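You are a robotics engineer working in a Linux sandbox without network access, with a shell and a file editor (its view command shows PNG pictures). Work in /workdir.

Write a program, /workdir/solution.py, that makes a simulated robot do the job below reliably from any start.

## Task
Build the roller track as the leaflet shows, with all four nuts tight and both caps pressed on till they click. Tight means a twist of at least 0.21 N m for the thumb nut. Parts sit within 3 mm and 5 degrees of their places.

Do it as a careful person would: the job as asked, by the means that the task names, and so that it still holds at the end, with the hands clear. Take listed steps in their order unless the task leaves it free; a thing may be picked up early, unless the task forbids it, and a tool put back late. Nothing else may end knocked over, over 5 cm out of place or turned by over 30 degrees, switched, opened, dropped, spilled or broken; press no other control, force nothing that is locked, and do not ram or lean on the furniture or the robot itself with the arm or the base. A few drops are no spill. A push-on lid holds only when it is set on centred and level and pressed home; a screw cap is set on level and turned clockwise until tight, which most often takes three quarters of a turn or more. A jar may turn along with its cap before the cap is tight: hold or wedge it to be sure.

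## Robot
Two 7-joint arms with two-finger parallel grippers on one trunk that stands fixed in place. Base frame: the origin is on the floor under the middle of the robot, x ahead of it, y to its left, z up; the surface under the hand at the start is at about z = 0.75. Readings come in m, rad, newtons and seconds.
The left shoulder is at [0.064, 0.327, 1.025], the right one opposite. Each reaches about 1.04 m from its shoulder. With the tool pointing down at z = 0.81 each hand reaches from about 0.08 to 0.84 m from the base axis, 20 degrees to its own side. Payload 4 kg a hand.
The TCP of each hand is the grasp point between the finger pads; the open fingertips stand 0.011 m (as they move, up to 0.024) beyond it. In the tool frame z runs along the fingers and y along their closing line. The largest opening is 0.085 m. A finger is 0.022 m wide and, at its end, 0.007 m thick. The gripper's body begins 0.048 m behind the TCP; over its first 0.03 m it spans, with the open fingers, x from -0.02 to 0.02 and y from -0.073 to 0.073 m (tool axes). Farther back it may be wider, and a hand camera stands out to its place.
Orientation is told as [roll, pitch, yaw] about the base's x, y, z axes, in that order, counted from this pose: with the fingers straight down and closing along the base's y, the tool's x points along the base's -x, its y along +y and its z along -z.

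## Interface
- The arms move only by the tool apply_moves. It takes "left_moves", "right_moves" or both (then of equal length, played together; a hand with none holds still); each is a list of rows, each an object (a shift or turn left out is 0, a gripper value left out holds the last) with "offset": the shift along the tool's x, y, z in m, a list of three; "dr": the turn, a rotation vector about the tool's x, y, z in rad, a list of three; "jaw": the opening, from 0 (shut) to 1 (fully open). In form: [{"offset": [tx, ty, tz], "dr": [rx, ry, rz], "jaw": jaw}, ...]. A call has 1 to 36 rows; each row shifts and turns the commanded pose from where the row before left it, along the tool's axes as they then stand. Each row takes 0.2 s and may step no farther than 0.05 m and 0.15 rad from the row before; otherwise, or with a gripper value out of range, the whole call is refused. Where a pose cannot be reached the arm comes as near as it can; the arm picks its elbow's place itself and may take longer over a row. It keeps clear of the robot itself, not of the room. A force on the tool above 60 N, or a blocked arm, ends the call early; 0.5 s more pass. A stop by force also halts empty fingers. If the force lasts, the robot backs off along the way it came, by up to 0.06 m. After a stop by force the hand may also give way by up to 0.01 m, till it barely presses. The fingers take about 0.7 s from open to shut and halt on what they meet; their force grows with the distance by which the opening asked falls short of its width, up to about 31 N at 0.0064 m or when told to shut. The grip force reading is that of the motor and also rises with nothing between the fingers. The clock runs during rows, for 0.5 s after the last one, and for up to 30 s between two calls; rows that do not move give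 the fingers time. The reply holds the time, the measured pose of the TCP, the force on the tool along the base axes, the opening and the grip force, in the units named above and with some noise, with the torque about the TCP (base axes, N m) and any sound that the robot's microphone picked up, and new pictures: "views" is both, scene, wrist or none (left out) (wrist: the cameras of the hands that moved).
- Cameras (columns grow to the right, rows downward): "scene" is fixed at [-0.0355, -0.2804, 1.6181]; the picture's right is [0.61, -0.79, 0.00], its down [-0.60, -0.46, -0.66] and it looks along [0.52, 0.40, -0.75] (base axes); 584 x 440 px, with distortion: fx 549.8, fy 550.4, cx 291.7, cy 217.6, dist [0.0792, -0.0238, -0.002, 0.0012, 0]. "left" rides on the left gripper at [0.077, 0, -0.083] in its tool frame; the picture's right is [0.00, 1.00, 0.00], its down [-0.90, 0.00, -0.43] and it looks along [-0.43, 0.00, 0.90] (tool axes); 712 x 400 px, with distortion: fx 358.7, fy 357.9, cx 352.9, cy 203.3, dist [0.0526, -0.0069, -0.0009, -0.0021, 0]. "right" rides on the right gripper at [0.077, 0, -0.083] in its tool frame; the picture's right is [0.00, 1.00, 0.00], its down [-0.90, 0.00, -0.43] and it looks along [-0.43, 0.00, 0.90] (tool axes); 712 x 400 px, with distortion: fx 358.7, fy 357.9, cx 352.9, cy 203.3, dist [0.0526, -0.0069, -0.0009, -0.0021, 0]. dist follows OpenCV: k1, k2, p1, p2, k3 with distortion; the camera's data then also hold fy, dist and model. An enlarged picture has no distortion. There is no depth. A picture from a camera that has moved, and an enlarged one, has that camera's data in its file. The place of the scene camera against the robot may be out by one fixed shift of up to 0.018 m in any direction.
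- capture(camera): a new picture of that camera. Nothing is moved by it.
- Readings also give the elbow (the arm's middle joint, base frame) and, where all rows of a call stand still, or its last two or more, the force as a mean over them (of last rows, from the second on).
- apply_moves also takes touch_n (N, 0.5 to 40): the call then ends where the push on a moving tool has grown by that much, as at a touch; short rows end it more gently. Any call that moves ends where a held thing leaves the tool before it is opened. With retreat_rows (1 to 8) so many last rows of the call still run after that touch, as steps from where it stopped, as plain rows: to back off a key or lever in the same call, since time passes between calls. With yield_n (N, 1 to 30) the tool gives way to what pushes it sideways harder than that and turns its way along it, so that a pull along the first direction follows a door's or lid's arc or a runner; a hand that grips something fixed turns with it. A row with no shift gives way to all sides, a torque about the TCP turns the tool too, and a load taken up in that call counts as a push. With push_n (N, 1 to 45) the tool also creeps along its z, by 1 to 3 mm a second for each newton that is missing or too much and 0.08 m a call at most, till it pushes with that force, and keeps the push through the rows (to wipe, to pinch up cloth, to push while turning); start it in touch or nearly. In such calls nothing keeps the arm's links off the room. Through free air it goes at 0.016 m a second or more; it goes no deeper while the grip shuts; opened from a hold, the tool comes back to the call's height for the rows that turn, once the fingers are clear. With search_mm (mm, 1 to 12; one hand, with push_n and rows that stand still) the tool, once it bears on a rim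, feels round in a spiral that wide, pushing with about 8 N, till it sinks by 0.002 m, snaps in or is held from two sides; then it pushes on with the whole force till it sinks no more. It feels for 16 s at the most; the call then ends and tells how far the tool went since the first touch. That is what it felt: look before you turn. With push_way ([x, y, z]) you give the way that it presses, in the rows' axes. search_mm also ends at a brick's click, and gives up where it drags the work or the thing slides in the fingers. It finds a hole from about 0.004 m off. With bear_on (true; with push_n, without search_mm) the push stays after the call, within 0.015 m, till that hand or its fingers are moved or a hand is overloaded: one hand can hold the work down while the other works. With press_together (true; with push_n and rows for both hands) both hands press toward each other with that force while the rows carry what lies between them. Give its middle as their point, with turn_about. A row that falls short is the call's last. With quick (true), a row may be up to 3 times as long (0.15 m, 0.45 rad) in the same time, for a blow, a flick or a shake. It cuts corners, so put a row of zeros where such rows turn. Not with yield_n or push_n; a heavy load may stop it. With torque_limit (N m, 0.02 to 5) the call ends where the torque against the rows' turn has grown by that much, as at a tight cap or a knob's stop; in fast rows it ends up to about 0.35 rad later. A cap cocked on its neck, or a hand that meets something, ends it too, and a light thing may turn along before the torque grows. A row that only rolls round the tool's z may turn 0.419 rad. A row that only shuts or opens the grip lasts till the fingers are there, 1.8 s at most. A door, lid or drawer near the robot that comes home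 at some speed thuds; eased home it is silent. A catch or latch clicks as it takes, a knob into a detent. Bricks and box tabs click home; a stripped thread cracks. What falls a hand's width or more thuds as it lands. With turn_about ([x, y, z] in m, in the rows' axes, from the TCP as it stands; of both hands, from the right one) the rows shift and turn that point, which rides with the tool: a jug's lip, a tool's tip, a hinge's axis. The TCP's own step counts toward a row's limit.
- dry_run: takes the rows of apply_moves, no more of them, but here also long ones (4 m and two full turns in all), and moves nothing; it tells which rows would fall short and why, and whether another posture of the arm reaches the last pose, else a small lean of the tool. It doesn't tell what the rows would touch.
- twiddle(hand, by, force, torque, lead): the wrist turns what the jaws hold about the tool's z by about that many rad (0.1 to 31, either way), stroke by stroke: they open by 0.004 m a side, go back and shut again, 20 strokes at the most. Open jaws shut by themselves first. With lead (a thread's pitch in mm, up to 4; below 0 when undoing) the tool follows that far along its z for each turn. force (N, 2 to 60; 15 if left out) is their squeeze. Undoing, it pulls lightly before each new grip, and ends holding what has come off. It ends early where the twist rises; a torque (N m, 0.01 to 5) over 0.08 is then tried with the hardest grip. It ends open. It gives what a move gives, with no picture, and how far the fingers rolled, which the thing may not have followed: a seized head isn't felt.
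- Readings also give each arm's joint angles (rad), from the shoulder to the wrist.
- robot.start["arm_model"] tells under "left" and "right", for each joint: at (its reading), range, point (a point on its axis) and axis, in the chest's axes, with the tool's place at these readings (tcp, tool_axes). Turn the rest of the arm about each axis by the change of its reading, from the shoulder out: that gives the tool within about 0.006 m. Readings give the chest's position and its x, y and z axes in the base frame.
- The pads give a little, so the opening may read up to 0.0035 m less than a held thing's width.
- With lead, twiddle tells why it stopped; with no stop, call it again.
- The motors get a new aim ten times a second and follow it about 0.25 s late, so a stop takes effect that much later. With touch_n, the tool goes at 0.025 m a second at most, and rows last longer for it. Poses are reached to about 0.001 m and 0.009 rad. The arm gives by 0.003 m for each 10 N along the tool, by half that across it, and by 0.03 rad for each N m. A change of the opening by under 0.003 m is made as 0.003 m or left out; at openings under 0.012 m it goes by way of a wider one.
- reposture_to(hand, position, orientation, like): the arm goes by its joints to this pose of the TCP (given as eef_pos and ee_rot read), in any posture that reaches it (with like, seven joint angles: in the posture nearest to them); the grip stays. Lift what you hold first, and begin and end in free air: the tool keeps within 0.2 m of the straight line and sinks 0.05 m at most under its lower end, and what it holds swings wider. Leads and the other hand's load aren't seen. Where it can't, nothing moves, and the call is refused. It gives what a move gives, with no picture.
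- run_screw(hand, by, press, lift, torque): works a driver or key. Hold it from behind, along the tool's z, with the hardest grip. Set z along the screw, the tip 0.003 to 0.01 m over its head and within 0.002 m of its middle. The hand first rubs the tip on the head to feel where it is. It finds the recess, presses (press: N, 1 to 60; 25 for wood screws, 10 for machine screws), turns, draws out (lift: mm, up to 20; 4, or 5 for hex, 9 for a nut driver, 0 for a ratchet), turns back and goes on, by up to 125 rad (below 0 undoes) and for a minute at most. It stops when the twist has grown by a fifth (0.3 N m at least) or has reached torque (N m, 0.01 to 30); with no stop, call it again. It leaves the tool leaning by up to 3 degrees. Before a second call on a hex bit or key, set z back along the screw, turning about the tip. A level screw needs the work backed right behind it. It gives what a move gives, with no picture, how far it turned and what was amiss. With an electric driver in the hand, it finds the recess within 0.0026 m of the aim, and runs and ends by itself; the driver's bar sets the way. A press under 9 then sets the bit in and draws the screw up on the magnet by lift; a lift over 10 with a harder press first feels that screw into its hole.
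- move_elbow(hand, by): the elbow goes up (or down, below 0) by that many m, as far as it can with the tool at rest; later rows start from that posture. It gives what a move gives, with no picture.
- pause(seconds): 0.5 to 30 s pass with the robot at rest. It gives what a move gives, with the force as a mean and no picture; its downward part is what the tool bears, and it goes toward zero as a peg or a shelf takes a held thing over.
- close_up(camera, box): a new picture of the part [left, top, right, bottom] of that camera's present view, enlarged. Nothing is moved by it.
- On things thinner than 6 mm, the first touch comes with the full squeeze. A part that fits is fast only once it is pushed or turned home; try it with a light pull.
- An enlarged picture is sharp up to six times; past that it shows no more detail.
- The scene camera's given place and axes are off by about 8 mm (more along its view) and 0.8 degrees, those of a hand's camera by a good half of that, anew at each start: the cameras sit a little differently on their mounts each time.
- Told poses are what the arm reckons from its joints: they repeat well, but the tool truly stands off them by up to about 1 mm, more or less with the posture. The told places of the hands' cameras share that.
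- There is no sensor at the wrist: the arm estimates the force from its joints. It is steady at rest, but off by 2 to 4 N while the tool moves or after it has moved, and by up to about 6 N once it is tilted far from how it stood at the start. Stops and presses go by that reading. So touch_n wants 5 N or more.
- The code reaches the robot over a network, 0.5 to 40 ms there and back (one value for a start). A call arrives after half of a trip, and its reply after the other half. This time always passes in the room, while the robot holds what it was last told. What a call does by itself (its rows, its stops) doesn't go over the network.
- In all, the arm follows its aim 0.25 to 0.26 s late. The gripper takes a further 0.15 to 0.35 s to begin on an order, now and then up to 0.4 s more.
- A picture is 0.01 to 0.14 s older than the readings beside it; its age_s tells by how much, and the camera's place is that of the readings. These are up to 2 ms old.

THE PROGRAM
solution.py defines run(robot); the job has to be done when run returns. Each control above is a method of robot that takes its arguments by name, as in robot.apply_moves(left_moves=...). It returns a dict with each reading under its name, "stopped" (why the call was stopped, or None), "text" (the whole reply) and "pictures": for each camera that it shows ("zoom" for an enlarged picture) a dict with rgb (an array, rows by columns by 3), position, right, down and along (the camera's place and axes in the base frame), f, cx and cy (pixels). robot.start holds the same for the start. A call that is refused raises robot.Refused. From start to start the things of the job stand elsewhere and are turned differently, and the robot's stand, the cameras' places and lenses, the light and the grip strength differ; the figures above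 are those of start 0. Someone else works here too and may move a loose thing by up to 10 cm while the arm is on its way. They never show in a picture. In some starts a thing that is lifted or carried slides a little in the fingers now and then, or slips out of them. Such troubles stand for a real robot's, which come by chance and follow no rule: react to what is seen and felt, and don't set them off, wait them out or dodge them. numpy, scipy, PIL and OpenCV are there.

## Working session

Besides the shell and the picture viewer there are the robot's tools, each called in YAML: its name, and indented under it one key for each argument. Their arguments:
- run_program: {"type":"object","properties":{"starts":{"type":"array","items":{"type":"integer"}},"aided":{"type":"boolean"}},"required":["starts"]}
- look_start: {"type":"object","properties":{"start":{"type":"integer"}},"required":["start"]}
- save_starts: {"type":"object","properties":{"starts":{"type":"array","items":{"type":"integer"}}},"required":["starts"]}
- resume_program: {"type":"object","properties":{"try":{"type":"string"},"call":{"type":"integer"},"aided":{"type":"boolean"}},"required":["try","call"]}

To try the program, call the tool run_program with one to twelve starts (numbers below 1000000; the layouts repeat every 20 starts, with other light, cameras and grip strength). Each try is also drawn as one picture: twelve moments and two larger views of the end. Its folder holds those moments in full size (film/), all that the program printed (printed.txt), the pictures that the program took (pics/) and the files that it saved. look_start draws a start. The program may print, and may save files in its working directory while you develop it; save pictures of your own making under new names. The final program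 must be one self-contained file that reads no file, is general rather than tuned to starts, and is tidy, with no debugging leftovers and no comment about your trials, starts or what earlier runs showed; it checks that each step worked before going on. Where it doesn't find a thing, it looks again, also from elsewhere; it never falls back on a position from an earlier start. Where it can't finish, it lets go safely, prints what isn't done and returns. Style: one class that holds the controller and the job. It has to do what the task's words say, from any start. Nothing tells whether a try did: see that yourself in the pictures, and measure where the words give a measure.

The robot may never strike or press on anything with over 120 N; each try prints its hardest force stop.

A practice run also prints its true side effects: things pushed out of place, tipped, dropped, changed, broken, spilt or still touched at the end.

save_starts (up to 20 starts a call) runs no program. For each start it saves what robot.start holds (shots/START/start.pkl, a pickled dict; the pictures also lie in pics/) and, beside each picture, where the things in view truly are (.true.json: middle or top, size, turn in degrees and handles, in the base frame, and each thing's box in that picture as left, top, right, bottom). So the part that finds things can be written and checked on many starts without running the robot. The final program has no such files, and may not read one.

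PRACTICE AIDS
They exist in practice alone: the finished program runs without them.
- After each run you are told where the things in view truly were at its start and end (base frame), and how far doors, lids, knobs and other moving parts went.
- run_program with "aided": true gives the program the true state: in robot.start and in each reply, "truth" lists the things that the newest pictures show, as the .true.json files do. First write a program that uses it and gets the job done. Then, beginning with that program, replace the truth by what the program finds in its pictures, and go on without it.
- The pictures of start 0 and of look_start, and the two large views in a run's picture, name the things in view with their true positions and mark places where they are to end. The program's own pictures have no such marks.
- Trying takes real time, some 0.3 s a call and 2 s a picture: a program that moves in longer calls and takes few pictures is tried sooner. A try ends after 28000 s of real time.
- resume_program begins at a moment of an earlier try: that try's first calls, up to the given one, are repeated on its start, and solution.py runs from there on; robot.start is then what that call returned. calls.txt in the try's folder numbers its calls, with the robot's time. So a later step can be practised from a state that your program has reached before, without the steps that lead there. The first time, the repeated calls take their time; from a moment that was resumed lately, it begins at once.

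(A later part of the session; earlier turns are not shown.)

```bash
cd /workdir; cat src/a_geometry.py src/b0_head.py
```

```text
"""Builds the roller track: six rollers, two guide rails, four thumb nuts, the end stop and two caps.

Each part is found in the hand cameras' pictures by fitting the outline of its known shape, is gripped in a way that
suits both where it lies and where it belongs, is measured again in the fingers, and is looked at once it is in place.
Poses are 4 x 4 matrices; lengths are in metres and angles in radians.
"""
import re
from itertools import product
from types import SimpleNamespace as Record

import cv2
import numpy as np
from numpy.linalg import inv, norm
from scipy.linalg import block_diag
from scipy.spatial.transform import Rotation

X, Y, UP = np.eye(3)
QUARTER = np.pi / 2
SIDE = {'left': 1, 'right': -1}
FINGERS_DOWN = np.diag([-1.0, 1.0, -1.0, 1.0])
FULL_OPENING = 0.085
TABLE = 0.75                 # about; the true height is measured
CELL = 0.003                 # of the top views
FINE = CELL / 3              # of the height map
TRAVEL = 0.145               # height of the TCP over the work surface between places
HOVER = 0.06                 # how far above a grip the hand takes its last look
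PITCH = 0.001                # of the studs' thread
GLANCING = 0.27              # sine of the angle under which a face mirrors the wood instead of showing its paint
ATTEMPTS = 15
TIGHT = 0.4                  # N m; well over the 0.21 asked for, as the wrist's estimate is rough
# From where a hand looks over the table: how far ahead, how far to its own side, and how far turned to that side.
LOOKOUTS = [(0.44, 0.32, 1.57), (0.62, 0.32, 1.57), (0.62, 0.26, 0.6), (0.54, 0.16, 1.57), (0.54, -0.02, 1.57),
            (0.42, 0.08, 0.2)]


# ---------------------------------------------------------------- poses

def unit(vectors):
    return vectors / (norm(vectors, axis=-1, keepdims=True) + 1e-12)


def dot(a, b):
    return np.sum(a * b, axis=-1)


def ramp(value, zero, one):
    return np.clip((value - zero) / (one - zero), 0, 1)


def pose(at=(0, 0, 0), turn=(0, 0, 0)):
    """The pose with this position and this rotation vector."""
    result = np.eye(4)
    result[:3, :3], result[:3, 3] = Rotation.from_rotvec(np.array(turn, float)).as_matrix(), at
    return result


def turn_of(poses):
    return Rotation.from_matrix(poses[..., :3, :3]).as_rotvec()


def placed(where, points):
    return points @ where[:3, :3].T + where[:3, 3]


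def nudged(where, shift=(0, 0, 0), turn=(0, 0, 0)):
    """A pose shifted, and turned about its own origin, in the base's axes."""
    return pose(where[:3, 3] + shift, turn) @ pose(-where[:3, 3]) @ where


def raised(where, height):
    return pose(height * UP) @ where


def tool_pose(at, yaw, lean=(0, 0, 0)):
    """Fingers down, turned about the vertical and then leant by a level rotation vector."""
    return pose(at, lean) @ pose(turn=yaw * UP) @ FINGERS_DOWN


def righting(axis):
    """The rotation vector that takes the vertical to this direction."""
    about = np.cross(UP, axis)
    return unit(about) * np.arctan2(norm(about), axis[2])


def yaw_and_lean(tool, near):
    """The inverse of tool_pose, with the yaw taken within half a turn of `near`."""
    lean = righting(-tool[:3, 2])
    level = pose(turn=-lean) @ tool @ FINGERS_DOWN
    return near + (np.arctan2(level[1, 0], level[0, 0]) - near + np.pi) % (2 * np.pi) - np.pi, lean


def spins(count, axis=UP):
    return np.array([pose(turn=axis * 2 * np.pi * k / count) for k in range(count)])


# ---------------------------------------------------------------- shapes

def ring(radius, z, x=0.0, y=0.0, count=32):
    angle = np.arange(count) * 2 * np.pi / count
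    return np.column_stack([x + radius * np.cos(angle), y + radius * np.sin(angle), np.full(count, z)])


def along_edges(starts, ends, lefts, rights, spacing):
    """Points along edges, each with the edge's direction and the normals of the faces to its left and right."""
    rows = []
    for start, end, left, right in zip(*np.broadcast_arrays(starts, ends, lefts, rights)):
        count = max(1, round(norm(end - start) / spacing))
        rows += [[start + (end - start) * (k + 0.5) / count, unit(end - start), left, right] for k in range(count)]
    return np.array(rows)


def piece(low, high, paint=None, spacing=0.004):
    """A convex solid between two rings of corners. Its outline is looked for where it has a paint."""
    next_low, next_high = np.roll(low, -1, 0), np.roll(high, -1, 0)
    sides = unit(np.cross(next_low - low, high - low))
    normals = np.vstack([sides, -UP, UP])
    faces = np.column_stack([normals, dot(normals, np.vstack([low, low[0], high[0]]))])
    edges = paint and np.vstack([along_edges(low, high, np.roll(sides, 1, 0), sides, spacing),
                                 along_edges(high, next_high, UP, sides, spacing),
                                 along_edges(low, next_low, sides, -UP, spacing)])
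    return Record(faces=faces, corners=np.vstack([low, high]), paint=paint, edges=edges)


def block(x, y, z, *looks, **more):
    (x0, x1), (y0, y1) = sorted(x), sorted(y)
    return piece(*[np.array([[x0, y0, h], [x1, y0, h], [x1, y1, h], [x0, y1, h]]) for h in z], *looks, **more)


def rod(radius, z, *looks, x=0.0, y=0.0, count=32, **more):
    return piece(*[ring(radius, h, x, y, count) for h in z], *looks, **more)


def rim(radius, z, x=0.0):
    """A circle on a part's upper (z above 0) or lower side that shows as a step in brightness."""
    corners = ring(radius / np.cos(np.pi / 16), z, x, count=16)
    return Record(paint='rim', edges=along_edges(corners, np.roll(corners, -1, 0), np.sign(z) * UP, 0 * UP, 1))


def band(radius, z):
    """A circle round a part's girth, beyond which it is darker toward its end."""
    corners = ring(radius, z)[::-1 if z > 0 else 1]
    ends = np.roll(corners, -1, 0)
    return Record(paint='band', edges=along_edges(corners, ends, unit((corners + ends) * [1, 1, 0]), 0 * UP, 1))


def faces_at(where, solid):
    normals = solid.faces[:, :3] @ where[:3, :3].T
    return np.column_stack([normals, solid.faces[:, 3] + normals @ where[:3, 3]])


def span(faces, origins, ways, margin=0.0):
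    """At which t the lines origin + t * way enter and leave a convex solid; they miss it if entry comes last."""
    speed = ways @ faces[:, :3].T
    speed = np.where(abs(speed) < 1e-9, 1e-9, speed)
    t = (faces[:, 3] + margin - origins @ faces[:, :3].T) / speed
    return np.where(speed < 0, t, -np.inf).max(-1), np.where(speed > 0, t, np.inf).min(-1)


def tip_length(opening):
    """How far the fingertips stand beyond the TCP: they swing on an arc."""
    return np.sqrt(0.057 ** 2 - (opening / 2 - 0.006) ** 2) - 0.033


def finger_blocks(opening):
    half, tip = opening / 2, tip_length(opening)
    return [block((-wide, wide), (side * (half + inner), side * min(half + outer, 0.075)), (tip - back, tip - front))
            for side in (-1, 1) for wide, inner, outer, front, back in
            ((0.011, 0, 0.008, 0, 0.038), (0.011, 0.004, 0.014, 0.012, 0.05),
             (0.016, 0.004, 0.03, 0.044, 0.064), (0.02, 0.004, 0.042, 0.062, 0.08))]


def filling(blocks, spacing):
    """Points that fill upright blocks."""
    grids = [np.meshgrid(*[np.linspace(low, high, int((high - low) / spacing) + 2)
                           for low, high in zip(each.corners.min(0), each.corners.max(0))]) for each in blocks]
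    return np.vstack([np.stack(grid, -1).reshape(-1, 3) for grid in grids])


HAND_BODY = filling([block((-0.024, 0.024), (-0.077, 0.077), (-0.08, -0.045)),
                     block((-0.046, 0.046), (-0.05, 0.05), (-0.2, -0.08)),
                     block((0.03, 0.102), (-0.05, 0.05), (-0.125, -0.066))], 0.01)


# ---------------------------------------------------------------- the kit

def make_kind(name, pieces, rims=(), rests=((0, 0, 0),), round_=False, reversible=False, paint=None,
              home=None, **more):
    """A kind of part. `rests` are the ways it can lie, the right way first; `twins` turn it into itself."""
    twins = spins(24) if round_ else spins(2)
    if reversible:
        twins = np.vstack([twins, twins @ pose(turn=np.pi * Y)])
    outline = {}
    for each in [*pieces, *rims]:
        if each.paint:
            outline.setdefault(each.paint, []).append(each.edges)
    corners = np.vstack([each.corners for each in pieces])
    rests = [pose(turn=turn) for turn in rests]
    return Record(name=name, pieces=pieces, outline={paint: np.vstack(edges) for paint, edges in outline.items()},
                  paint=paint or pieces[0].paint, corners=corners, twins=twins, round=round_, home=home,
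                  rests=[raised(rest, -placed(rest, corners)[:, 2].min()) for rest in rests], **more)


STUDS = [(x, y) for y in (-0.085, 0.115) for x in (-0.085, 0.085)]
PEGS = [(x, -0.153) for x in (-0.045, 0.045)]

# The frame's origin is on the surface under its middle; x runs across it and y along it, away from the pegs.
FRAME = make_kind(
    'frame',
    [block((side * 0.076, side * 0.097), (-0.165, 0.165), (0.004, 0.04), 'blue', spacing=0.005) for side in (-1, 1)]
    + [block((-0.096, 0.096), (-0.165, -0.141), (0.004, 0.04), 'blue'),
       block((-0.096, 0.096), (0.145, 0.165), (0.003, 0.016), 'blue')]
    + [rod(0.003, (0.04, 0.066), x=x, y=y, count=8) for x, y in STUDS]
    + [rod(0.004, (0.04, 0.079), x=x, y=y, count=8) for x, y in PEGS],
    plan_size=(0.194, 0.33))
SHADE = block((-0.078, 0.078), (-0.036, 0.036), (0, 0.03))

# `widths` are gripped across the part's y (and z), in its middle or `shifts` to one side; the fingertips reach `bite`
# past `waist`, at least `least_bite`; `entry` is how far above its seat the part first meets the frame.
ROLLER = make_kind(
    'roller', [rod(0.012, (-0.068, 0.068)), rod(0.0125, (-0.074, -0.068), 'black'),
               rod(0.0125, (0.068, 0.074), 'black'), rod(0.004, (-0.092, 0.092), count=8)],
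    [band(0.0125, z) for z in (-0.068, 0.068)],
    rests=[QUARTER * Y], round_=True, reversible=True, paint='steel', plan_size=(0.136, 0.022),
    widths=[0.025], shifts=[], waist=0.0, bite=0.011, least_bite=0.005, entry=0.011,
    seats=[pose((0, -0.11 + 0.05 * k, 0.034), QUARTER * Y) for k in range(6)])
RAIL = make_kind(
    'guide rail', [block((-0.145, 0.145), (-0.0095, 0.0095), (-0.007, 0.007), 'yellow', spacing=0.005)],
    [rim(0.0036, z, x) for z in (-0.007, 0.007) for x in (-0.1, 0.1)],
    rests=[(0, 0, 0), QUARTER * X], reversible=True, plan_size=(0.29, 0.022),
    widths=[0.019], shifts=[], waist=0.0, bite=0.0045, least_bite=-0.003, entry=0.026,
    seats=[pose((x, 0.015, 0.047), QUARTER * UP) for x in (-0.085, 0.085)])
NUT = make_kind(
    'thumb nut', [rod(0.0139, (-0.002, 0.008), 'black'), rod(0.007, (-0.008, -0.001), 'black', count=16)],
    [rim(0.0032, 0.008), rim(0.0032, -0.008)],
    rests=[(0, 0, 0), QUARTER * Y, np.pi * Y, 0.71 * Y], round_=True, home=0.062, plan_size=(0.029, 0.029),
    widths=[0.028], shifts=[0.005], waist=0.003, bite=0.007, least_bite=-0.002, entry=0.006,
    seats=[pose((x, y, 0.068)) for x, y in STUDS])
STOP = make_kind(
    'end stop', [block((-0.068, 0.068), (-0.01, 0.01), (-0.015, 0.015), 'red')],
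    [rim(0.0047, z, x) for z in (-0.015, 0.015) for x in (-0.045, 0.045)],
    rests=[(0, 0, 0), QUARTER * Y, QUARTER * X], reversible=True, plan_size=(0.138, 0.03),
    widths=[0.02, 0.03], shifts=[0.025, 0.045], waist=0.0, bite=0.006, least_bite=-0.006, entry=0.039,
    seats=[pose((0, -0.153, 0.055))])
CAP = make_kind(
    'cap', [rod(0.008, (-0.008, 0.005), 'steel'), piece(ring(0.008, 0.005), ring(0.005, 0.008), 'steel')],
    [rim(0.005, 0.008), rim(0.008, 0.005), rim(0.008, -0.008), rim(0.0043, -0.008)],
    rests=[(0, 0, 0), QUARTER * Y, np.pi * Y], round_=True, home=0.078, plan_size=(0.018, 0.018),
    widths=[0.016], shifts=[0.005], waist=0.0, bite=0.004, least_bite=-0.003, entry=0.006,
    seats=[pose((x, y, 0.081)) for x, y in PEGS])
LEAFLET_ORDER = [ROLLER, RAIL, NUT, STOP, CAP]
ORDER_OF = {kind.name: step for step, kind in enumerate(LEAFLET_ORDER)}


# ---------------------------------------------------------------- pictures

def likeness(rgb, paint):
    """How much each colour looks like a paint, from 0 to 1. Colours are scaled so that bare wood is (1.1, 1, 0.8)."""
    red, green, blue = np.moveaxis(np.log(rgb + 0.06), -1, 0)
    cool, light = blue - red, rgb[..., 1]
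    neutral = ramp(cool, -0.27, 0.02) * ramp(cool, 0.6, 0.4)
    if paint == 'blue':
        return 0.6 * ramp(cool, -0.28, 0.1) + 0.4 * ramp(cool, 0.2, 0.6)
    if paint == 'yellow':
        return ramp(cool, -0.5, -0.9) * ramp(green - red, -0.65, -0.45)
    if paint == 'red':
        return ramp(green - red, -0.35, -0.7)
    if paint == 'black':
        return ramp(light, 0.95, 0.55) * ramp(cool, -0.33, -0.1) * ramp(cool, 0.65, 0.45)
    if paint == 'steel':
        return neutral * ramp(light, 0.3, 1.2)
    return red + green + blue


def project(view, camera, points):
    """The pixels at which points show, and their depths."""
    local = (points - camera[:3, 3]) @ camera[:3, :3]
    depth = np.maximum(local[..., 2], 1e-3)
    x, y = local[..., 0] / depth, local[..., 1] / depth
    k1, k2, p1, p2 = view.lens[:4]
    square = np.minimum(x * x + y * y, 2.5)
    swell = 1 + k1 * square + k2 * square ** 2
    bent = np.stack([x * swell + 2 * p1 * x * y + p2 * (square + 2 * x * x),
                     y * swell + p1 * (square + 2 * y * y) + 2 * p2 * x * y], -1)
    return (bent * view.focal + view.middle).astype(np.float32), depth


def inside(view, pixels, margin=3):
    return np.all((pixels > margin) & (pixels < np.array(view.rgb.shape[1::-1]) - 1 - margin), axis=-1)


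def sample(picture, pixels):
    return cv2.remap(picture, pixels, None, cv2.INTER_LINEAR, borderMode=cv2.BORDER_REPLICATE)


class RollerTrack:
    """Drives the robot through the job. A step that goes wrong raises RuntimeError and is tried afresh."""

    def __init__(self, robot):
        self.robot, self.state = robot, robot.start
        joints = {hand: np.array(robot.start['arm_model'][hand]['point']) for hand in SIDE}
        self.shoulder = {hand: robot.start['chest position'] + points[1] @ np.array(robot.start['chest axes'])
                         for hand, points in joints.items()}
        links = np.diff([*joints['left'][1::2], robot.start['arm_model']['left']['tcp']], axis=0)
        self.upper_arm, self.forearm, self.hand_length = norm(links, axis=1)
        self.mount = {hand: np.eye(4) for hand in SIDE}
        self.gain, self.calibrated = {}, set()
        self.on_tool = {hand: inv(self.tool(hand)) @ self.make_view(hand, self.state['pictures'][hand]).told for hand in SIDE}
        self.grid = np.dstack(np.meshgrid(np.arange(0.2, 0.98, CELL), np.arange(-0.66, 0.66, CELL), indexing='ij'))
        self.surface = TABLE
        self.overview, self.surveys = [], 0
        self.back_edge = 0.0
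        self.frame, self.parts, self.put_in = None, [], {}
        self.held = None
        self.parked = set()
```

```bash
cd /workdir; cat src/b_vision.py src/c_motion.py
```

```text
    # ------------------------------------------------------------ measuring in pictures

    def make_view(self, hand, picture):
        told = np.eye(4)
        told[:3, 3] = picture['position']
        told[:3, :3] = Rotation.from_matrix(np.column_stack([picture[k] for k in ('right', 'down', 'along')])).as_matrix()
        tool = self.tool(hand)
        return Record(hand=hand, told=told, tool=tool, lens=picture.get('dist', np.zeros(5)),
                      rgb=cv2.GaussianBlur(np.asarray(picture['rgb'], np.float32), (0, 0), 0.7),
                      focal=np.array([picture['f'], picture.get('fy', picture['f'])]),
                      middle=np.array([picture['cx'], picture['cy']]),
                      fingers=[faces_at(tool, each) for each in finger_blocks(self.opening(hand))])

    def camera(self, view):
        return view.told @ self.mount[view.hand]

    def balance(self, hand, views):
        """Scales a camera's colours by the wood, which fills most of its pictures."""
        rgb = np.vstack([view.rgb[:240:4, ::4].reshape(-1, 3) for view in views])
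        wood = rgb[(rgb[:, 0] > 1.1 * rgb[:, 2]) & (rgb[:, 0] < 2 * rgb[:, 2])]
        self.gain[hand] = (np.array([1.1, 1, 0.8]) / np.median(wood, axis=0)).astype(np.float32)

    def solids_near(self, part):
        """The faces of the other known things that may hide a part."""
        return [faces_at(other.pose, each) for other in self.known() if other is not part
                for each in other.kind.pieces
                if norm(placed(other.pose, each.corners.mean(0)) - part.pose[:3, 3]) < 0.25]

    def trace(self, kind, where, view, reach, screens):
        """Looks for the outline of a part within `reach` of where it should show.

        Gives, for each point of it that should be in sight: its place, the outward direction across the line of
        sight, the size of a pixel there, how far out the edge lies (nan if none), and how like the paint it is beyond.
        """
        camera = self.camera(view)
        eye, found = camera[:3, 3], []
        for paint, edges in kind.outline.items():
            points, (ways, lefts, rights) = placed(where, edges[:, 0]), edges[:, 1:].swapaxes(0, 1) @ where[:3, :3].T
            sight = points - eye
            facing = -dot(unit(sight), np.array([lefts, rights]))
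            side = 1 * (facing[0] > 0) - 1 * (facing[1] > 0)
            side[(facing.max(0) < GLANCING) & (dot(lefts, rights) < 0.5)] = 0
            pixels, depth = project(view, camera, points)
            keep = np.flatnonzero((side != 0) & inside(view, pixels, 5) & (norm(np.cross(unit(sight), ways), axis=1) > 0.2))
            for each in kind.pieces:
                enter, leave = span(faces_at(where, each), eye, sight[keep], -0.0002)
                keep = keep[(enter > leave) | ((enter > 0.999) & (paint != each.paint))]
            for faces in view.fingers + screens:
                enter, leave = span(faces, eye, sight[keep], 0.0005)
                keep = keep[(enter > leave) | (enter > 0.99)]
            if len(keep):
                outward = unit(np.cross(sight[keep], ways[keep])) * side[keep, None]
                pixel = depth[keep] / view.focal[0]
                offset, beyond = self.edge_offsets(view, paint, points[keep], ways[keep], outward, pixel, reach)
                found.append(np.column_stack([points[keep], outward, pixel, offset, beyond]))
        return np.vstack(found) if found else np.zeros((0, 9))

    def edge_offsets(self, view, paint, points, ways, outward, pixel, reach):
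        """Where, along short lines across an outline, the paint gives way, and how like it their outer ends are."""
        reach = np.maximum(reach, 2.5 * pixel)
        step = np.maximum(0.5 * pixel, reach / 24)
        half, gap = int(np.median(reach / step)) + 1, max(2, int(np.median(2 * pixel / step)))
        marks = np.arange(-half - gap, half + gap + 1)
        lines = points[:, None] + (step[:, None] * marks)[..., None] * outward[:, None]
        spread = ways * np.maximum(1.3 * pixel, 0.0003)[:, None]
        camera = self.camera(view)
        rgb = np.mean([sample(view.rgb, project(view, camera, lines + k * spread[:, None])[0]) for k in (-1, 0, 1)], 0)
        rgb *= self.gain[view.hand]
        like = likeness(rgb, paint)
        drop = like[:, :-2 * gap] - like[:, 2 * gap:]
        drop = np.clip(abs(drop) if paint == 'rim' else drop, 0, 1)
        change = (rgb[:, 2:] - rgb[:, :-2])[:, gap - 1:len(marks) - gap - 1]
        if paint in ('blue', 'yellow', 'red'):
            tone = unit(np.sum(rgb * like[..., None] ** 4, axis=1, keepdims=True))
            change = change - 0.85 * tone * dot(change, tone)[..., None]    # mere shading makes no outline
        change = norm(change, axis=2)
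        marks = marks[gap:-gap]
        best = np.argmax(drop * np.sqrt(change) * (1 - 0.4 * (marks / half) ** 2), axis=1)
        rows = np.arange(len(best))
        peak = change * (abs(marks - marks[best, None]) <= gap)
        peak = np.clip(peak - 0.7 * peak.max(1, keepdims=True), 0, None) + 1e-12
        offset = step * (peak @ marks) / peak.sum(1)
        offset[(drop[rows, best] <= 0.2) | (abs(offset) >= reach)] = np.nan
        return offset, like[:, -1] * (paint not in ('rim', 'band'))

    def fit(self, kind, start, views, spread, reach, screens=(), axes=np.eye(3), slide=(0, 0, 0), tune=False):
        """The pose near `start` at which a part's outline matches the views best.

        `spread` tells how far (3 shifts, 3 turns, along `axes`) it may be from `start`; the search begins `slide`
        away. With `tune`, the camera's place on the hand is fitted too. The outline may show a little swollen or shrunk.
        `support` is the share of the outline in sight that was found, `spill` the share with more of the paint outside.
        """
        spread = np.r_[spread, np.array([6e-3] * 3 + [0.012] * 3) * (1 if tune else 1e-6), 0.5]
        basis = block_diag(np.kron(np.eye(4), axes), 1)
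        stiffness = basis @ np.diag(spread ** -2.0) @ basis.T
        where, total = nudged(start, slide), np.r_[slide, np.zeros(10)]
        for reach in [*np.geomspace(reach, 0.001, 2 + int(2.5 * np.log(reach / 0.001))), 0.001]:
            traces = [self.trace(kind, where, view, reach, list(screens)) for view in views]
            slopes, offsets, weights = [], [], []
            for view, trace in zip(views, traces):
                trace, camera = trace[np.isfinite(trace[:, 7])], self.camera(view)
                points, outward, pixel = trace[:, :3], trace[:, 3:6], trace[:, 6]
                slopes.append(np.column_stack([
                    outward, np.cross(points - where[:3, 3], outward), -outward @ camera[:3, :3],
                    np.cross(camera[:3, 3] - points, outward) @ camera[:3, :3], pixel]))
                offsets.append(trace[:, 7] - total[12] * pixel)
                weights.append(1 / (1.5 * pixel + 0.0002) ** 2 / (1 + len(trace) / 100))
            slopes, offsets, weights = np.vstack(slopes), np.concatenate(offsets), np.concatenate(weights)
            change = np.zeros(13)
            for scale in (1, 0.5, 0.3, 0.25, 0.25):
                weighted = slopes.T * weights / (1 + ((offsets - slopes @ change) / (scale * reach + 0.0003)) ** 2)
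                change = np.linalg.solve(weighted @ slopes + stiffness, weighted @ offsets - stiffness @ total)
            total += change
            where = nudged(where, change[:3], change[3:6])
            if tune:
                self.mount[views[0].hand] = self.mount[views[0].hand] @ pose(change[6:9], change[9:12])
        hits = [np.exp(-0.5 * (np.nan_to_num(t[:, 7], nan=1) / (0.0004 + t[:, 6])) ** 2) for t in traces]
        hit = np.concatenate(hits)
        return Record(pose=where, support=hit.sum() / (len(hit) + 4), evidence=np.sum(hit - 0.5), spill=np.vstack(traces)[:, 8].sum() / (len(hit) + 4),
                      last_support=hits[-1].sum() / (len(hits[-1]) + 4))

    def top_view(self, views, height, pictures):
        """The mean of pictures, as seen on a level plane from above."""
        points = np.dstack([self.grid, np.full(self.grid.shape[:2], height)])
        total, count = 0, 0
        for view, picture in zip(views, pictures):
            camera = self.camera(view)
            clear = np.ones(view.rgb.shape[:2], np.float32)
            for each in finger_blocks(FULL_OPENING):
                corners = project(view, camera, placed(view.tool, each.corners))[0]
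                cv2.fillConvexPoly(clear, cv2.convexHull(np.clip(corners, -2000, 2000).astype(np.int32)), 0)
            pixels, _ = project(view, camera, points)
            steep = unit(camera[:3, 3] - points)[..., 2]
            weight = sample(cv2.erode(clear, np.ones((15, 15))), pixels) * inside(view, pixels) * steep ** 6 * (steep > 0.6)
            total, count = total + sample(picture, pixels) * weight, count + weight
        return (total / (count + 1e-6)).astype(np.float32)

    def candidates(self, kind, views, height, paints):
        """Poses, likeliest first, at which a patch of a part's colour and size shows on a level plane."""
        masks = [np.max([likeness(view.rgb * self.gain[view.hand], paint) for paint in paints], 0) ** 2 for view in views]
        top = self.top_view(views, height, masks)
        length, width = kind.plan_size
        cells = int((np.hypot(length, width) / 2 + 0.012) / CELL)
        offsets = CELL * np.dstack(np.mgrid[-cells:cells + 1, -cells:cells + 1])
        yaws = np.arange(0, np.pi, np.pi / 48) if length != width else np.zeros(1)
        scores = []
        for yaw in yaws:
            along, across = np.moveaxis(abs(offsets @ pose(turn=yaw * UP)[:2, :2]), -1, 0)
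            out = np.hypot(along, across) - length / 2 if length == width else np.maximum(along - length / 2, across - width / 2)
            body = (out < 0) & (out > -0.022)
            beside = ~body & (out < 0.012) & (out > -0.04)
            scores.append(cv2.filter2D(top, -1, (body / body.sum() - beside / beside.sum()).astype(np.float32)))
        score, found = np.max(scores, 0), []
        while score.max() > 0.25 and len(found) < 14:
            cell = np.unravel_index(np.argmax(score), score.shape)
            yaw = yaws[np.argmax([each[cell] for each in scores])]
            found.append(nudged(pose((*self.grid[cell], height), turn_of(kind.rests[0])), turn=yaw * UP))
            along, across = np.moveaxis(abs((self.grid - self.grid[cell]) @ pose(turn=yaw * UP)[:2, :2]), -1, 0)
            score[(along < 0.6 * length + 0.005) & (across < 0.6 * width + 0.005)] = 0
        return found

    # ------------------------------------------------------------ moving

    def call(self, control, **arguments):
        reply = getattr(self.robot, control)(**arguments)
        if 'left_eef_pos' in reply:
            self.state = reply
        return reply

    def tool(self, hand):
        turn = Rotation.from_euler('xyz', self.state[hand + '_ee_rot']).as_rotvec()
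        return pose(self.state[hand + '_eef_pos'], turn) @ FINGERS_DOWN

    def opening(self, hand):
        return self.state[hand + '_width']

    def posture(self, hand, tools):
        """The arm's bearing, stretch, wrist bend and wrist twist at tool poses, with the elbow up."""
        along = tools[..., :3, 2]
        way = tools[..., :3, 3] - self.hand_length * along - self.shoulder[hand]
        stretch = norm(way, axis=-1)
        cosine = np.clip((self.forearm ** 2 + stretch ** 2 - self.upper_arm ** 2) / (2 * self.forearm * stretch), -1, 1)
        downward = unit(np.cross(np.cross(way, -UP), way))
        forearm = cosine[..., None] * unit(way) + np.sqrt(1 - cosine ** 2)[..., None] * downward
        twist = np.arctan2(-dot(forearm, tools[..., :3, 1]), -dot(forearm, tools[..., :3, 0])) % (2 * np.pi)
        return Record(bearing=np.arctan2(way[..., 1], way[..., 0]), way=way, twist=twist,
                      bend=np.arccos(np.clip(dot(forearm, along), -1, 1)))

    def strain(self, hand, tools, lift=0.0):
        """How awkward tool poses are for an arm; infinite where it cannot take them and rise from them by `lift`."""
        arm = self.posture(hand, tools)
        spare = self.upper_arm + self.forearm - 0.008 - norm(arm.way + lift * UP, axis=-1)
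        lean, twist = np.arccos(np.clip(-tools[..., 2, 2], -1, 1)), abs(arm.twist - np.pi)
        cost = 3 * lean ** 2 + 0.6 * ramp(spare, 0.04, 0) ** 2 + ramp(twist, 1.8, 2.7) ** 2 + 0.03 * twist
        possible = ((spare > 0) & (norm(arm.way[..., :2], axis=-1) > 0.24) & (twist < 2.7)
                    & (arm.bend > 0.4) & (arm.bend < 1.9) & (lean < 1.14))
        return np.where(possible, cost, np.inf)

    def within_reach(self, hand, tool):
        """A tool pose, drawn toward the shoulder as far as needed."""
        way = self.posture(hand, tool).way
        level = np.sqrt((self.upper_arm + self.forearm - 0.015) ** 2 - way[2] ** 2)
        return nudged(tool, -unit(way * [1, 1, 0]) * max(0, norm(way[:2]) - level))

    def move(self, hand, *targets, step=0.045, jaw=None, **options):
        """Takes the tool through poses in straight lines, and says why if it was stopped."""
        now, rows = self.tool(hand), []
        twist = np.pi - SIDE[hand] * self.state[hand + '_joint angles'][6]
        here = np.hstack([now[:3, 3], *yaw_and_lean(now, self.posture(hand, now).bearing + twist)])
        for target in targets:
            arm = self.posture(hand, target)
            there = np.hstack([target[:3, 3], *yaw_and_lean(target, arm.bearing + arm.twist)])
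            change = there - here
            count = int(max(norm(change[:3]) / step, (abs(change[3]) + norm(change[4:])) / 0.14)) + 1
            for each in np.linspace(here, there, count + 1)[1:]:
                then = tool_pose(each[:3], each[3], each[4:])
                rows.append({'offset': (inv(now) @ then)[:3, 3].tolist(), 'dr': turn_of(inv(now) @ then).tolist()})
                now = then
            here = there
        if jaw is not None:
            rows[0]['jaw'] = min(jaw / FULL_OPENING, 1.0)
        self.parked.discard(hand)
        for first in range(0, len(rows), 36):
            stopped = self.call('apply_moves', **{hand + '_moves': rows[first:first + 36]}, **options)['stopped']
            if stopped:
                return stopped
        return None

    def glide(self, hand, *targets, **options):
        """A move through free air, which has to arrive."""
        stopped = self.move(hand, *targets, **options)
        error = inv(self.tool(hand)) @ targets[-1]
        if stopped or norm(error[:3, 3]) > 0.008 or norm(turn_of(error)) > 0.05:
            raise RuntimeError(f'the {hand} hand did not get where it was going ({stopped})')

    def travel(self, hand, target, jaw=None):
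        """Goes to a pose by way of a height that clears the work, with the other arm out of the way."""
        for other in SIDE.keys() - {hand}:
            self.park(other)
        now = self.tool(hand)
        error = inv(now) @ target
        if norm((target - now)[:2, 3]) < 0.015 and norm(turn_of(error)) < 0.15:
            return self.glide(hand, target, jaw=jaw)
        ceiling = self.surface + TRAVEL
        if self.held:
            ceiling += max(0, -min(placed(each @ self.held.grip, self.held.part.kind.corners)[:, 2].min() - each[2, 3]
                                   for each in (now, target)) - 0.04)
        over = [self.within_reach(hand, raised(each, ceiling - each[2, 3])) if each[2, 3] < ceiling - 0.005 else each
                for each in (now, target)]
        self.glide(hand, *(over[1:] if over[0] is now else over), jaw=jaw)
        if over[1] is not target:
            self.glide(hand, target, step=0.03)

    def push(self, hand, force, **options):
        """Presses straight down with a force, and gives the reply's text."""
        way = (-UP @ self.tool(hand)[:3, :3]).tolist()
        return self.call('apply_moves', **{hand + '_moves': [{}] * 8}, push_n=force, push_way=way, **options)['text']

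    def set_jaws(self, hand, opening):
        self.call('apply_moves', **{hand + '_moves': [{'jaw': min(opening / FULL_OPENING, 1.0)}]})

    def park(self, hand):
        """Takes an arm to its own side and gives it the posture that the plans count on."""
        if hand in self.parked:
            return
        now, spot = self.tool(hand), np.array([0.34, 0.48 * SIDE[hand], TABLE + 0.28])
        if now[2, 3] < self.surface + TRAVEL + 0.06:
            self.move(hand, self.within_reach(hand, raised(now, self.surface + TRAVEL + 0.07 - now[2, 3])))
        like = [-1.0, 0.4, -0.5, 1.6, 0.2, 1.3, 1.8]
        self.call('reposture_to', hand=hand, position=spot.tolist(), orientation=[0, 0, QUARTER * SIDE[hand]], like=like)
        self.parked.add(hand)

    def look(self, hand, part=None):
        """A view from a hand's camera, enlarged round a part if one is given."""
        if part is None:
            return self.make_view(hand, self.call('capture', camera=hand)['pictures'][hand])
        wide = self.make_view(hand, self.robot.start['pictures'][hand])
        camera = self.tool(hand) @ self.on_tool[hand] @ self.mount[hand]
        pixels, depth = project(wide, camera, placed(part.pose, part.kind.corners))
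        size, margin = np.array(wide.rgb.shape[1::-1]), 0.014 * wide.focal[0] / np.median(depth)
        low, high = np.clip([pixels.min(0) - margin, pixels.max(0) + margin], 0, size)
        half = size * np.clip(np.max((high - low) / size), 0.25, 1) / 2
        middle = np.clip((low + high) / 2, half, size - half)
        box = [int(each) for each in (*(middle - half), *(middle + half))]
        return self.make_view(hand, self.call('close_up', camera=hand, box=box)['pictures']['zoom'])
```

```bash
cd /workdir; cat src/d_world.py src/e_plan.py
```

```text
    # ------------------------------------------------------------ knowing where things are

    def known(self):
        return [self.frame] + self.parts if self.frame else []

    def seated(self, kind=None):
        return [part for part in self.parts if part.seat is not None and (kind is None or part.kind is kind)]

    def survey(self):
        """Looks over the whole table with both hands, each time from other places, and finds the frame and the parts."""
        self.overview = []
        ahead = (0, -0.06, 0.04)[self.surveys % 3]
        self.surveys += 1
        for hand in ('right', 'left'):
            for x, y, yaw in LOOKOUTS:
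                spot = tool_pose((x + ahead, y * SIDE[hand], TABLE + 0.29), yaw * SIDE[hand])
                self.travel(hand, self.within_reach(hand, spot), jaw=FULL_OPENING)
                self.overview.append(self.look(hand))
            if hand not in self.calibrated:
                self.balance(hand, self.overview[-len(LOOKOUTS):])
                self.find_frame()
                self.calibrate(hand)
        self.find_frame()
        self.back_edge = max(self.back_edge, self.frame.pose[0, 3] + 0.11)
        self.review_seats()
        for kind in LEAFLET_ORDER:
            self.find_loose(kind)

    def review_seats(self):
        """Forgets the loose parts, and those of the uppermost kind that the overview does not show in their seats."""
        uppermost = max((ORDER_OF[part.kind.name] for part in self.put_in.values()), default=0)
        self.parts = []
        for part in sorted(self.put_in.values(), key=lambda each: ORDER_OF[each.kind.name]):
            part.pose = self.frame.pose @ part.seat
            part.views = self.best_views(part.pose[:3, 3])
            fastened = part.home or part.turned > 3
            if fastened or ORDER_OF[part.kind.name] < uppermost or self.sits(part, part.seat):
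                self.parts.append(part)

    def sits(self, part, seat):
        """Whether its views show a part in a seat."""
        where = self.frame.pose @ seat
        fit = self.fit(part.kind, where, part.views, [0.002] * 3 + [0.03] * 3, 0.004, self.solids_near(part))
        error = inv(where) @ fit.pose
        return fit.support > 0.45 and norm(error[:3, 3]) < 0.0035 and norm(turn_of(error)) < 0.06

    def loaded_frame(self):
        """The frame's shape, with what is seated on it and the shade under its rollers as things that hide its outline."""
        load = [faces_at(part.seat, each) + (0, 0, 0, 0.002) for part in self.seated() for each in part.kind.pieces]
        load += [faces_at(pose(part.seat[:3, 3] * Y), SHADE) for part in self.seated(ROLLER)]
        return Record(**{**vars(FRAME), 'pieces': FRAME.pieces + [Record(faces=faces, paint=None) for faces in load]})

    def find_frame(self):
        paints = ['blue'] + [kind.paint for kind in (RAIL, STOP) if self.seated(kind)]
        guesses = [nudged(guess, (self.surface - guess[2, 3]) * UP, turn * UP) for turn in (0, np.pi)
                   for guess in self.candidates(FRAME, self.overview, self.surface + 0.04, paints)[:2]]
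        spread = [0.02, 0.02, 1e-5 if self.calibrated else 0.01, 1e-5, 1e-5, 0.1]
        fits = [self.fit(self.loaded_frame(), guess, self.overview, spread, 0.015)
                for guess in guesses + ([self.frame.pose] if self.frame else [])]
        if not fits or max(fit.support for fit in fits) < 0.2:
            raise RuntimeError('the frame is not in sight')
        self.move_frame(max(fits, key=lambda fit: fit.evidence).pose)

    def move_frame(self, where):
        self.frame = self.frame or Record(kind=FRAME)
        self.frame.pose = pose(where[:3, 3], np.arctan2(where[1, 0], where[0, 0]) * UP)
        for part in self.seated():
            part.pose = self.frame.pose @ part.seat

    def calibrate(self, hand):
        """Finds how a camera sits on its hand, from views of the frame from several sides."""
        side, middle = SIDE[hand], self.frame.pose[:3, 3] + 0.03 * UP
        bearing = self.posture(hand, tool_pose(middle, 0)).bearing
        views = [view for view in self.overview if view.hand == hand]
        for twist, lean in ((0.8, (0, 0)), (1.6, (-0.5, 0)), (2.4, (0, 0.45)), (3.9, (0, 0))):
            tool = tool_pose(middle, bearing + twist * side)
            tool = tool @ pose(turn=(lean[1] * side, lean[0], 0))
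            camera = tool @ self.on_tool[hand]
            aim = camera[:3, 3] + 0.27 * unit(camera[:3, 2] - 0.15 * camera[:3, 1])
            self.travel(hand, self.within_reach(hand, nudged(tool, middle - aim)))
            views.append(self.look(hand))
        for twist in (1.5 * np.pi, 0.5 * np.pi):
            self.travel(hand, self.within_reach(hand, tool_pose(middle + 0.09 * UP, bearing + twist)))
            views.append(self.look(hand))
        self.match_camera(hand, views)

    def match_camera(self, hand, views):
        """Fits the frame, with its pegs at either end, together with the place of a camera on its hand."""
        matches, spread = [], [0.02, 0.02, 1e-5 if self.calibrated else 0.02, 0.001, 0.001, 0.1]
        for turn in (0, np.pi):
            where, self.mount[hand] = nudged(self.frame.pose, turn=turn * UP), np.eye(4)
            for reach in (0.015, 0.008, 0.003):
                fit = self.fit(FRAME, where, views, spread, reach, tune=True)
                where = fit.pose
            matches.append((fit, self.mount[hand]))
        fit, self.mount[hand] = max(matches, key=lambda match: match[0].evidence)
        if fit.support < 0.7:
            self.mount[hand] = np.eye(4)
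            raise RuntimeError(f'the {hand} camera could not be matched to the frame')
        self.move_frame(fit.pose)
        self.surface = fit.pose[2, 3]
        self.calibrated.add(hand)

    def track_frame(self, view):
        """Follows small shifts of the frame, which stands loose, where a view shows enough of it."""
        screens = [faces_at(part.pose, each) for part in self.parts if part.seat is None for each in part.kind.pieces]
        if self.held:
            screens += [faces_at(view.tool @ self.held.grip, each) for each in self.held.part.kind.pieces]
        for moved, needed in ((0.004, 0.55), (0.015, 0.8)):
            spread = [moved / 2, moved / 2, 1e-5, 1e-5, 1e-5, 2 * moved]
            fit = self.fit(self.loaded_frame(), self.frame.pose, [view], spread, moved, screens)
            if fit.support > needed:
                return self.move_frame(fit.pose)
        if fit.support < 0.25 and fit.evidence < -25:
            raise RuntimeError('the frame is not where it was')

    def find_loose(self, kind):
        """Adds the parts of a kind that show best in the overview, on the table or else on top of the work."""
        missing, found = len(kind.seats) - len(self.seated(kind)), []
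        for lift in (0, 0.045) if missing else ():
            for guess in self.candidates(kind, self.overview, self.surface + kind.rests[0][2, 3] + lift, [kind.paint]):
                part = Record(kind=kind, pose=guess, seat=None, home=False, turned=0.0, views=self.best_views(guess[:3, 3]))
                if not self.taken(part) and (not lift or self.on_frame(guess[:3, 3], 0.02)):
                    fit = self.identify(part)
                    found.append((fit.support - 1.5 * fit.spill, len(found), part))
        for score, _, part in sorted(found, reverse=True):
            if missing and score > (0.42 if kind is ROLLER else 0.55) and not self.taken(part):
                self.parts.append(part)
                missing -= 1

    def on_frame(self, points, margin):
        return np.all(abs(placed(inv(self.frame.pose), points)[..., :2]) < np.array(FRAME.plan_size) / 2 + margin, axis=-1)

    def best_views(self, point):
        """The views of the overview that show a point largest, past the fingers."""
        shown = []
        for view in self.overview:
            camera = self.camera(view)
            pixel, _ = project(view, camera, point)
            spans = [span(faces, camera[:3, 3], point - camera[:3, 3], 0.003) for faces in view.fingers]
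            if inside(view, pixel, 15) and all(enter > leave for enter, leave in spans):
                shown.append((norm(point - camera[:3, 3]), len(shown), view))
        return [view for _, _, view in sorted(shown)[:4]]

    def taken(self, part):
        """Whether a place is off the table's height or filled by something else that is known."""
        middle = part.pose[:3, 3]
        return not part.views or not -0.008 < middle[2] - self.surface < 0.11 or any(
            np.all(faces[:, :3] @ middle - faces[:, 3] < 0.003) for faces in self.solids_near(part))

    def identify(self, part):
        """Works out from its views where a loose part is and how it lies, preferring the plainest way that fits."""
        kind, screens = part.kind, self.solids_near(part)
        long = kind.plan_size[0] > 0.1
        shift = [0.01, 0.01, 0.004 if kind is ROLLER or len(part.views) < 2 else 0.01]

        def fit(guess, tilt, reach=0.004):
            return self.fit(kind, guess, part.views, shift + [tilt, tilt, 0.2], reach, screens)

        def better(best, others, margin):
            other = max(others, key=lambda each: each.evidence, default=best)
            return other if other.evidence > best.evidence + margin * (abs(best.evidence) + 25) else best

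        first = fit(part.pose, 0.03, 0.012 if long else 0.006)
        lengthwise = first.pose[:3, 2 if kind.round else 0]
        there = pose(first.pose[:3, 3], np.arctan2(lengthwise[1], lengthwise[0]) * UP)
        plainest = kind.rests[2 if kind is CAP and self.shows_bore(part.views, first.pose) else 0]
        best = fit(there @ pose(turn=turn_of(plainest)), 1e-5)
        doubtful = best.support < 0.75
        for rest in kind.rests[1:]:
            headed = abs(rest[2, 0]) < 0.5 if long else abs(rest[2, 2]) > 0.99
            guesses = there @ spins(1 if headed else 8) @ pose(turn=turn_of(rest)) if headed or doubtful else ()
            best = better(best, [fit(guess, 1e-5) for guess in guesses], 0.08)
        best = better(best, [fit(each.pose, 0.1 if long else 0.3) for each in (first, best)], 0.12)
        part.pose = self.unspun(best.pose) if kind.round else best.pose
        return best

    def shows_bore(self, views, cap):
        """Whether the top of a standing cap is dark in the middle, as it is with the mouth up."""
        rings = cap[:3, 3] + np.array([ring(radius, 0.006) for radius in (0.002, 0.006)])
        shades = [sample(view.rgb, project(view, self.camera(view), rings)[0]).mean((1, 2)) for view in views]
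        return any(middle < 0.65 * border for middle, border in shades)

    @staticmethod
    def unspun(where):
        """The pose of a round part, turned about its axis so that its y is level."""
        tilt, heading = np.arccos(np.clip(where[2, 2], -1, 1)), np.arctan2(where[1, 2], where[0, 2])
        return pose(where[:3, 3], heading * UP) @ pose(turn=tilt * Y)

    # ------------------------------------------------------------ planning grips

    def relief(self, without):
        """A height map of the other known things and of the board, or of the table round a part that lies flat on it.

        It comes twice: as it is, for the fingers, and with everything widened, for the rest of the hand.
        """
        heights = np.full(np.array(self.grid.shape[:2]) * round(CELL / FINE), self.surface, np.float32)
        bottom = placed(without.pose, without.kind.corners)[:, 2].min()
        if bottom < self.surface - 0.004 and abs(without.pose[2, :3]).max() > 0.995:
            cv2.circle(heights, np.ravel(self.cells(without.pose[None, :3, 3]))[::-1].tolist(), round(0.06 / FINE), bottom, -1)
        for thing in self.known():
            for each in thing.kind.pieces if thing is not without else ():
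                corners = placed(thing.pose, each.corners)
                patch = tuple(slice(*ends) for ends in self.cells(np.array([corners.min(0) - 0.002, corners.max(0) + 0.003])))
                feet = np.dstack([self.grid[0, 0] + FINE * np.dstack(np.mgrid[patch]), 0 * heights[patch]])
                enter, leave = span(faces_at(thing.pose, each), feet, UP, 0.001)
                heights[patch] = np.maximum(heights[patch], np.where(enter < leave, leave - 0.001, 0))
        return heights, cv2.dilate(heights, np.ones((13, 13)))

    def cells(self, points):
        """The rows and columns of the height map under points."""
        return tuple(np.rint((np.clip(points[:, :2], self.grid[0, 0], self.grid[-1, -1]) - self.grid[0, 0]) / FINE).astype(int).T)

    def needed_lift(self, tool, fingers, heights):
        """By how much a tool pose has to be raised for the hand to clear everything."""
        tips, body = placed(tool, fingers), placed(tool, HAND_BODY)
        return max(0, np.max(heights[0][self.cells(tips)] - tips[:, 2]) + 0.0025,
                   np.max(heights[1][self.cells(body)] - body[:, 2]) + 0.004)

    def grips(self, part, ends, final):
        """The ways to hold a part at both ends of a carry, easiest for the arm first, as yet without regard to things near."""
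        kind, options = part.kind, []
        shifts = [0] + [side * shift for shift in kind.shifts for side in (-1, 1)]
        for hand, (roll, width), pitch, shift in product(SIDE, zip((0, QUARTER), kind.widths), range(0, 360, 10), shifts):
            waist = np.array([0 if kind.round else shift, 0, kind.waist])
            grip = pose(waist, roll * X) @ pose(turn=np.radians(pitch) * Y)
            grip = grip @ pose((shift - waist[0], 0, kind.bite - tip_length(width)))
            strains = [self.end_costs(hand, kind, end @ grip, lift) for end, lift in zip(ends, (0.04, kind.entry + 0.01))]
            strains[0] += 0.1 * abs(self.posture(hand, ends[0] @ grip).twist - self.posture(hand, self.tool(hand)).twist)
            if final:
                strains[1][(ends[1] @ grip)[:, 2, 2] > -0.75] = np.inf
            for room in (0.011, 0.005):
                extra = 0.15 * (hand in self.parked) + (room < 0.01) + (shift != 0) * (0.8 + 10 * abs(shift))
                options.append(Record(least=extra + strains[0].min() + strains[1].min(), extra=extra, strains=strains,
                                      hand=hand, width=width, room=room, waist=waist, grip=grip))
        return sorted((each for each in options if np.isfinite(each.least)), key=lambda each: each.least)

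    def plan(self, part, goals, final=True):
        """The best way for one hand to take a part from where it lies to one of some poses, or None.

        A part goes to its seat (`final`) only in a grip near its middle that leans little.
        """
        kind, best = part.kind, None
        heights = self.relief(part)
        ends = [part.pose @ kind.twins, np.vstack([goal @ kind.twins for goal in goals])]
        for option in self.grips(part, ends, final):
            if best and option.least > best.cost:
                break
            fingers = filling(finger_blocks(option.width + option.room), 0.004)
            chosen, cost, grip = [], option.extra, option.grip
            for end, strains in zip(ends, option.strains):
                order = [k for k in np.argsort(strains)[:20] if np.isfinite(strains[k])]
                lifts = np.array([self.needed_lift(end[k] @ grip, fingers, heights) for k in order])
                pick = np.argmin(strains[order] + 80 * lifts)
                chosen.append(end[order[pick]])
                grip = inv(chosen[-1]) @ raised(chosen[-1] @ grip, lifts[pick])
                cost += strains[order[pick]] + 80 * lifts[pick]
            waist = placed(inv(grip), option.waist)
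            spare = tip_length(option.width) - waist[2] - kind.least_bite
            holds = spare >= 0 and abs(waist[0]) < 0.009 and abs(waist[1]) < 0.004
            if holds and self.body_clears(kind, grip) and (best is None or cost < best.cost):
                grip = grip @ pose(waist[1] * Y)
                best = Record(cost=cost, hand=option.hand, part=part, width=option.width, room=option.room, spare=spare,
                              tool=chosen[0] @ grip, grip=inv(grip), start=chosen[0], goal=chosen[1], final=final)
        return best and self.with_lookout(best, heights)

    def with_lookout(self, plan, heights):
        """Adds to a plan the pose above it from which the hand, with its fingers well apart, takes its last look."""
        lift = self.needed_lift(plan.tool, filling(finger_blocks(plan.width + 0.03), 0.004), heights[1:] * 2)
        plan.over = self.within_reach(plan.hand, self.backed_off(plan.tool, max(HOVER, lift + 0.005)))
        return plan

    def end_costs(self, hand, kind, tools, lift):
        """The cost of holding a part in tool poses; hand and wrist keep over the work and on the robot's side of it."""
        camera, wrist = tools @ [0.1, 0, -0.1, 1], tools @ [0, 0, -self.hand_length, 1]
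        behind = np.maximum(camera[:, 0], tools[:, 0, 3] + 0.075 * abs(tools[:, 0, 1])) - self.back_edge
        beside = np.maximum(abs(wrist[:, 1] - self.frame.pose[1, 3]), abs(camera[:, 1] - self.frame.pose[1, 3]) - 0.05) - 0.46
        level = abs(tools[:, 2, 1]) < (0.6 if kind is ROLLER else 0.3)
        return np.where(level, self.strain(hand, tools, lift) + 8 * np.maximum(behind, 0) + 20 * np.maximum(beside, 0), np.inf)

    @staticmethod
    def body_clears(kind, grip):
        points = placed(grip, HAND_BODY)
        return not any(np.any(np.all(points @ each.faces[:, :3].T < each.faces[:, 3] + 0.002, axis=1))
                       for each in kind.pieces)

    def elbow_room(self, part, ways):
        """For each cell of the top view and each way to turn a part: how far it would lie there from all but even wood."""
        masks, rooms = [], []
        for view in self.overview:
            colours = np.log(cv2.GaussianBlur(view.rgb, (0, 0), 1.5) * self.gain[view.hand] + 0.06)
            even = cv2.morphologyEx(colours, cv2.MORPH_GRADIENT, np.ones((7, 7))).max(2) < 0.14
            masks.append(np.float32(even & (colours[..., 2] - colours[..., 0] < -0.15)))
        others, loose = [self.relief(without)[0][::3, ::3] > self.surface + 0.003 for without in (part, self.frame)]
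        shaded = cv2.dilate(np.uint8(others | loose), np.ones((15, 15))) > 0
        bare = (shaded | (self.top_view(self.overview, self.surface, masks) > 0.4)) & ~others
        room = CELL * cv2.distanceTransform(np.uint8(bare), cv2.DIST_L2, 5)
        for way in ways:
            corners = np.rint((part.kind.corners @ way[:3, :3].T)[:, 1::-1] / CELL + 50).astype(np.int32)
            rooms.append(cv2.erode(room, cv2.fillConvexPoly(np.zeros((101, 101), np.uint8), cv2.convexHull(corners), 1)))
        return np.dstack(rooms)

    def free_places(self, part, rest):
        """For each of the three best spots beside the frame's path, the poses in which a part can lie there in a given way."""
        ways = spins(1 if part.kind.round and rest[2, 2] > 0.99 else 12) @ rest
        rooms = self.elbow_room(part, ways)
        room, offset = rooms.max(2), self.grid - self.frame.pose[:2, 3]
        score = np.minimum(room, 0.065) - 0.2 * norm(offset + (0.06, 0), axis=-1) - 0.1 * norm(self.grid - part.pose[:2, 3], axis=-1)
        score[(room < 0.016) | (abs(offset[..., 1]) < 0.21) | (self.grid[..., 0] > self.back_edge - 0.03)] = -np.inf
        for _ in range(3):
            cell = np.unravel_index(np.argmax(score), score.shape)
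            if np.isfinite(score[cell]):
                yield pose((*self.grid[cell], self.surface)) @ ways[rooms[cell] > 0.7 * min(room[cell], 0.03)]
                score[norm(self.grid - self.grid[cell], axis=-1) < 0.05] = -np.inf

    def plan_aside(self, part):
        """A way to lay a part on a free spot the right way up or a quarter turn nearer to that, or else to drag it clear."""
        for rest in part.kind.rests[:2] if part.kind is not RAIL else ():
            for places in self.free_places(part, rest):
                plan = self.plan(part, places, final=False)
                if plan:
                    return plan
        return self.plan_drag(part)

    def plan_drag(self, part):
        """A way to slide a part away from things that leave no room for the fingers, with the fingertips on top of it."""
        middle, heights = part.pose[:3, 3], self.relief(part)
        room = np.minimum(self.elbow_room(part, [part.pose])[..., 0], 0.04).repeat(3, 0).repeat(3, 1)
        shifts = np.vstack([ring(distance, 0, count=16) for distance in (0.015, 0.025, 0.035)])
        rooms = np.array([room[self.cells(middle + share * shifts)] for share in (0, 0.3, 0.65, 1, 1)])
        best = np.argmax(rooms.sum(0))
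        top = (*middle[:2], placed(part.pose, part.kind.corners)[:, 2].max() + tip_length(0))
        tools = np.array([tool_pose(top, yaw) @ pose(side * X) for side in (0, -0.008, 0.008)
                          for yaw in np.arctan2(shifts[best, 1], shifts[best, 0]) + np.arange(24) * np.pi / 12])
        fingers = filling(finger_blocks(0), 0.004)
        extra = np.array([np.inf if self.needed_lift(tool, fingers, heights) else 50 * norm(tool[:3, 3] - top) for tool in tools])
        cost, hand, tool = min(((cost, hand, tool) for hand in SIDE for cost, tool in
                                zip(self.end_costs(hand, part.kind, tools, 0.04) + extra, tools)), key=lambda each: each[0])
        if rooms[-1, best] < rooms[0, best] + 0.005 or np.isinf(cost):
            raise RuntimeError(f'there is no way to grip the {part.kind.name} as it lies')
        return self.with_lookout(Record(hand=hand, part=part, width=0.02, tool=tool, grip=None, final=False,
                                        goal=nudged(part.pose, shifts[best])), heights)
```

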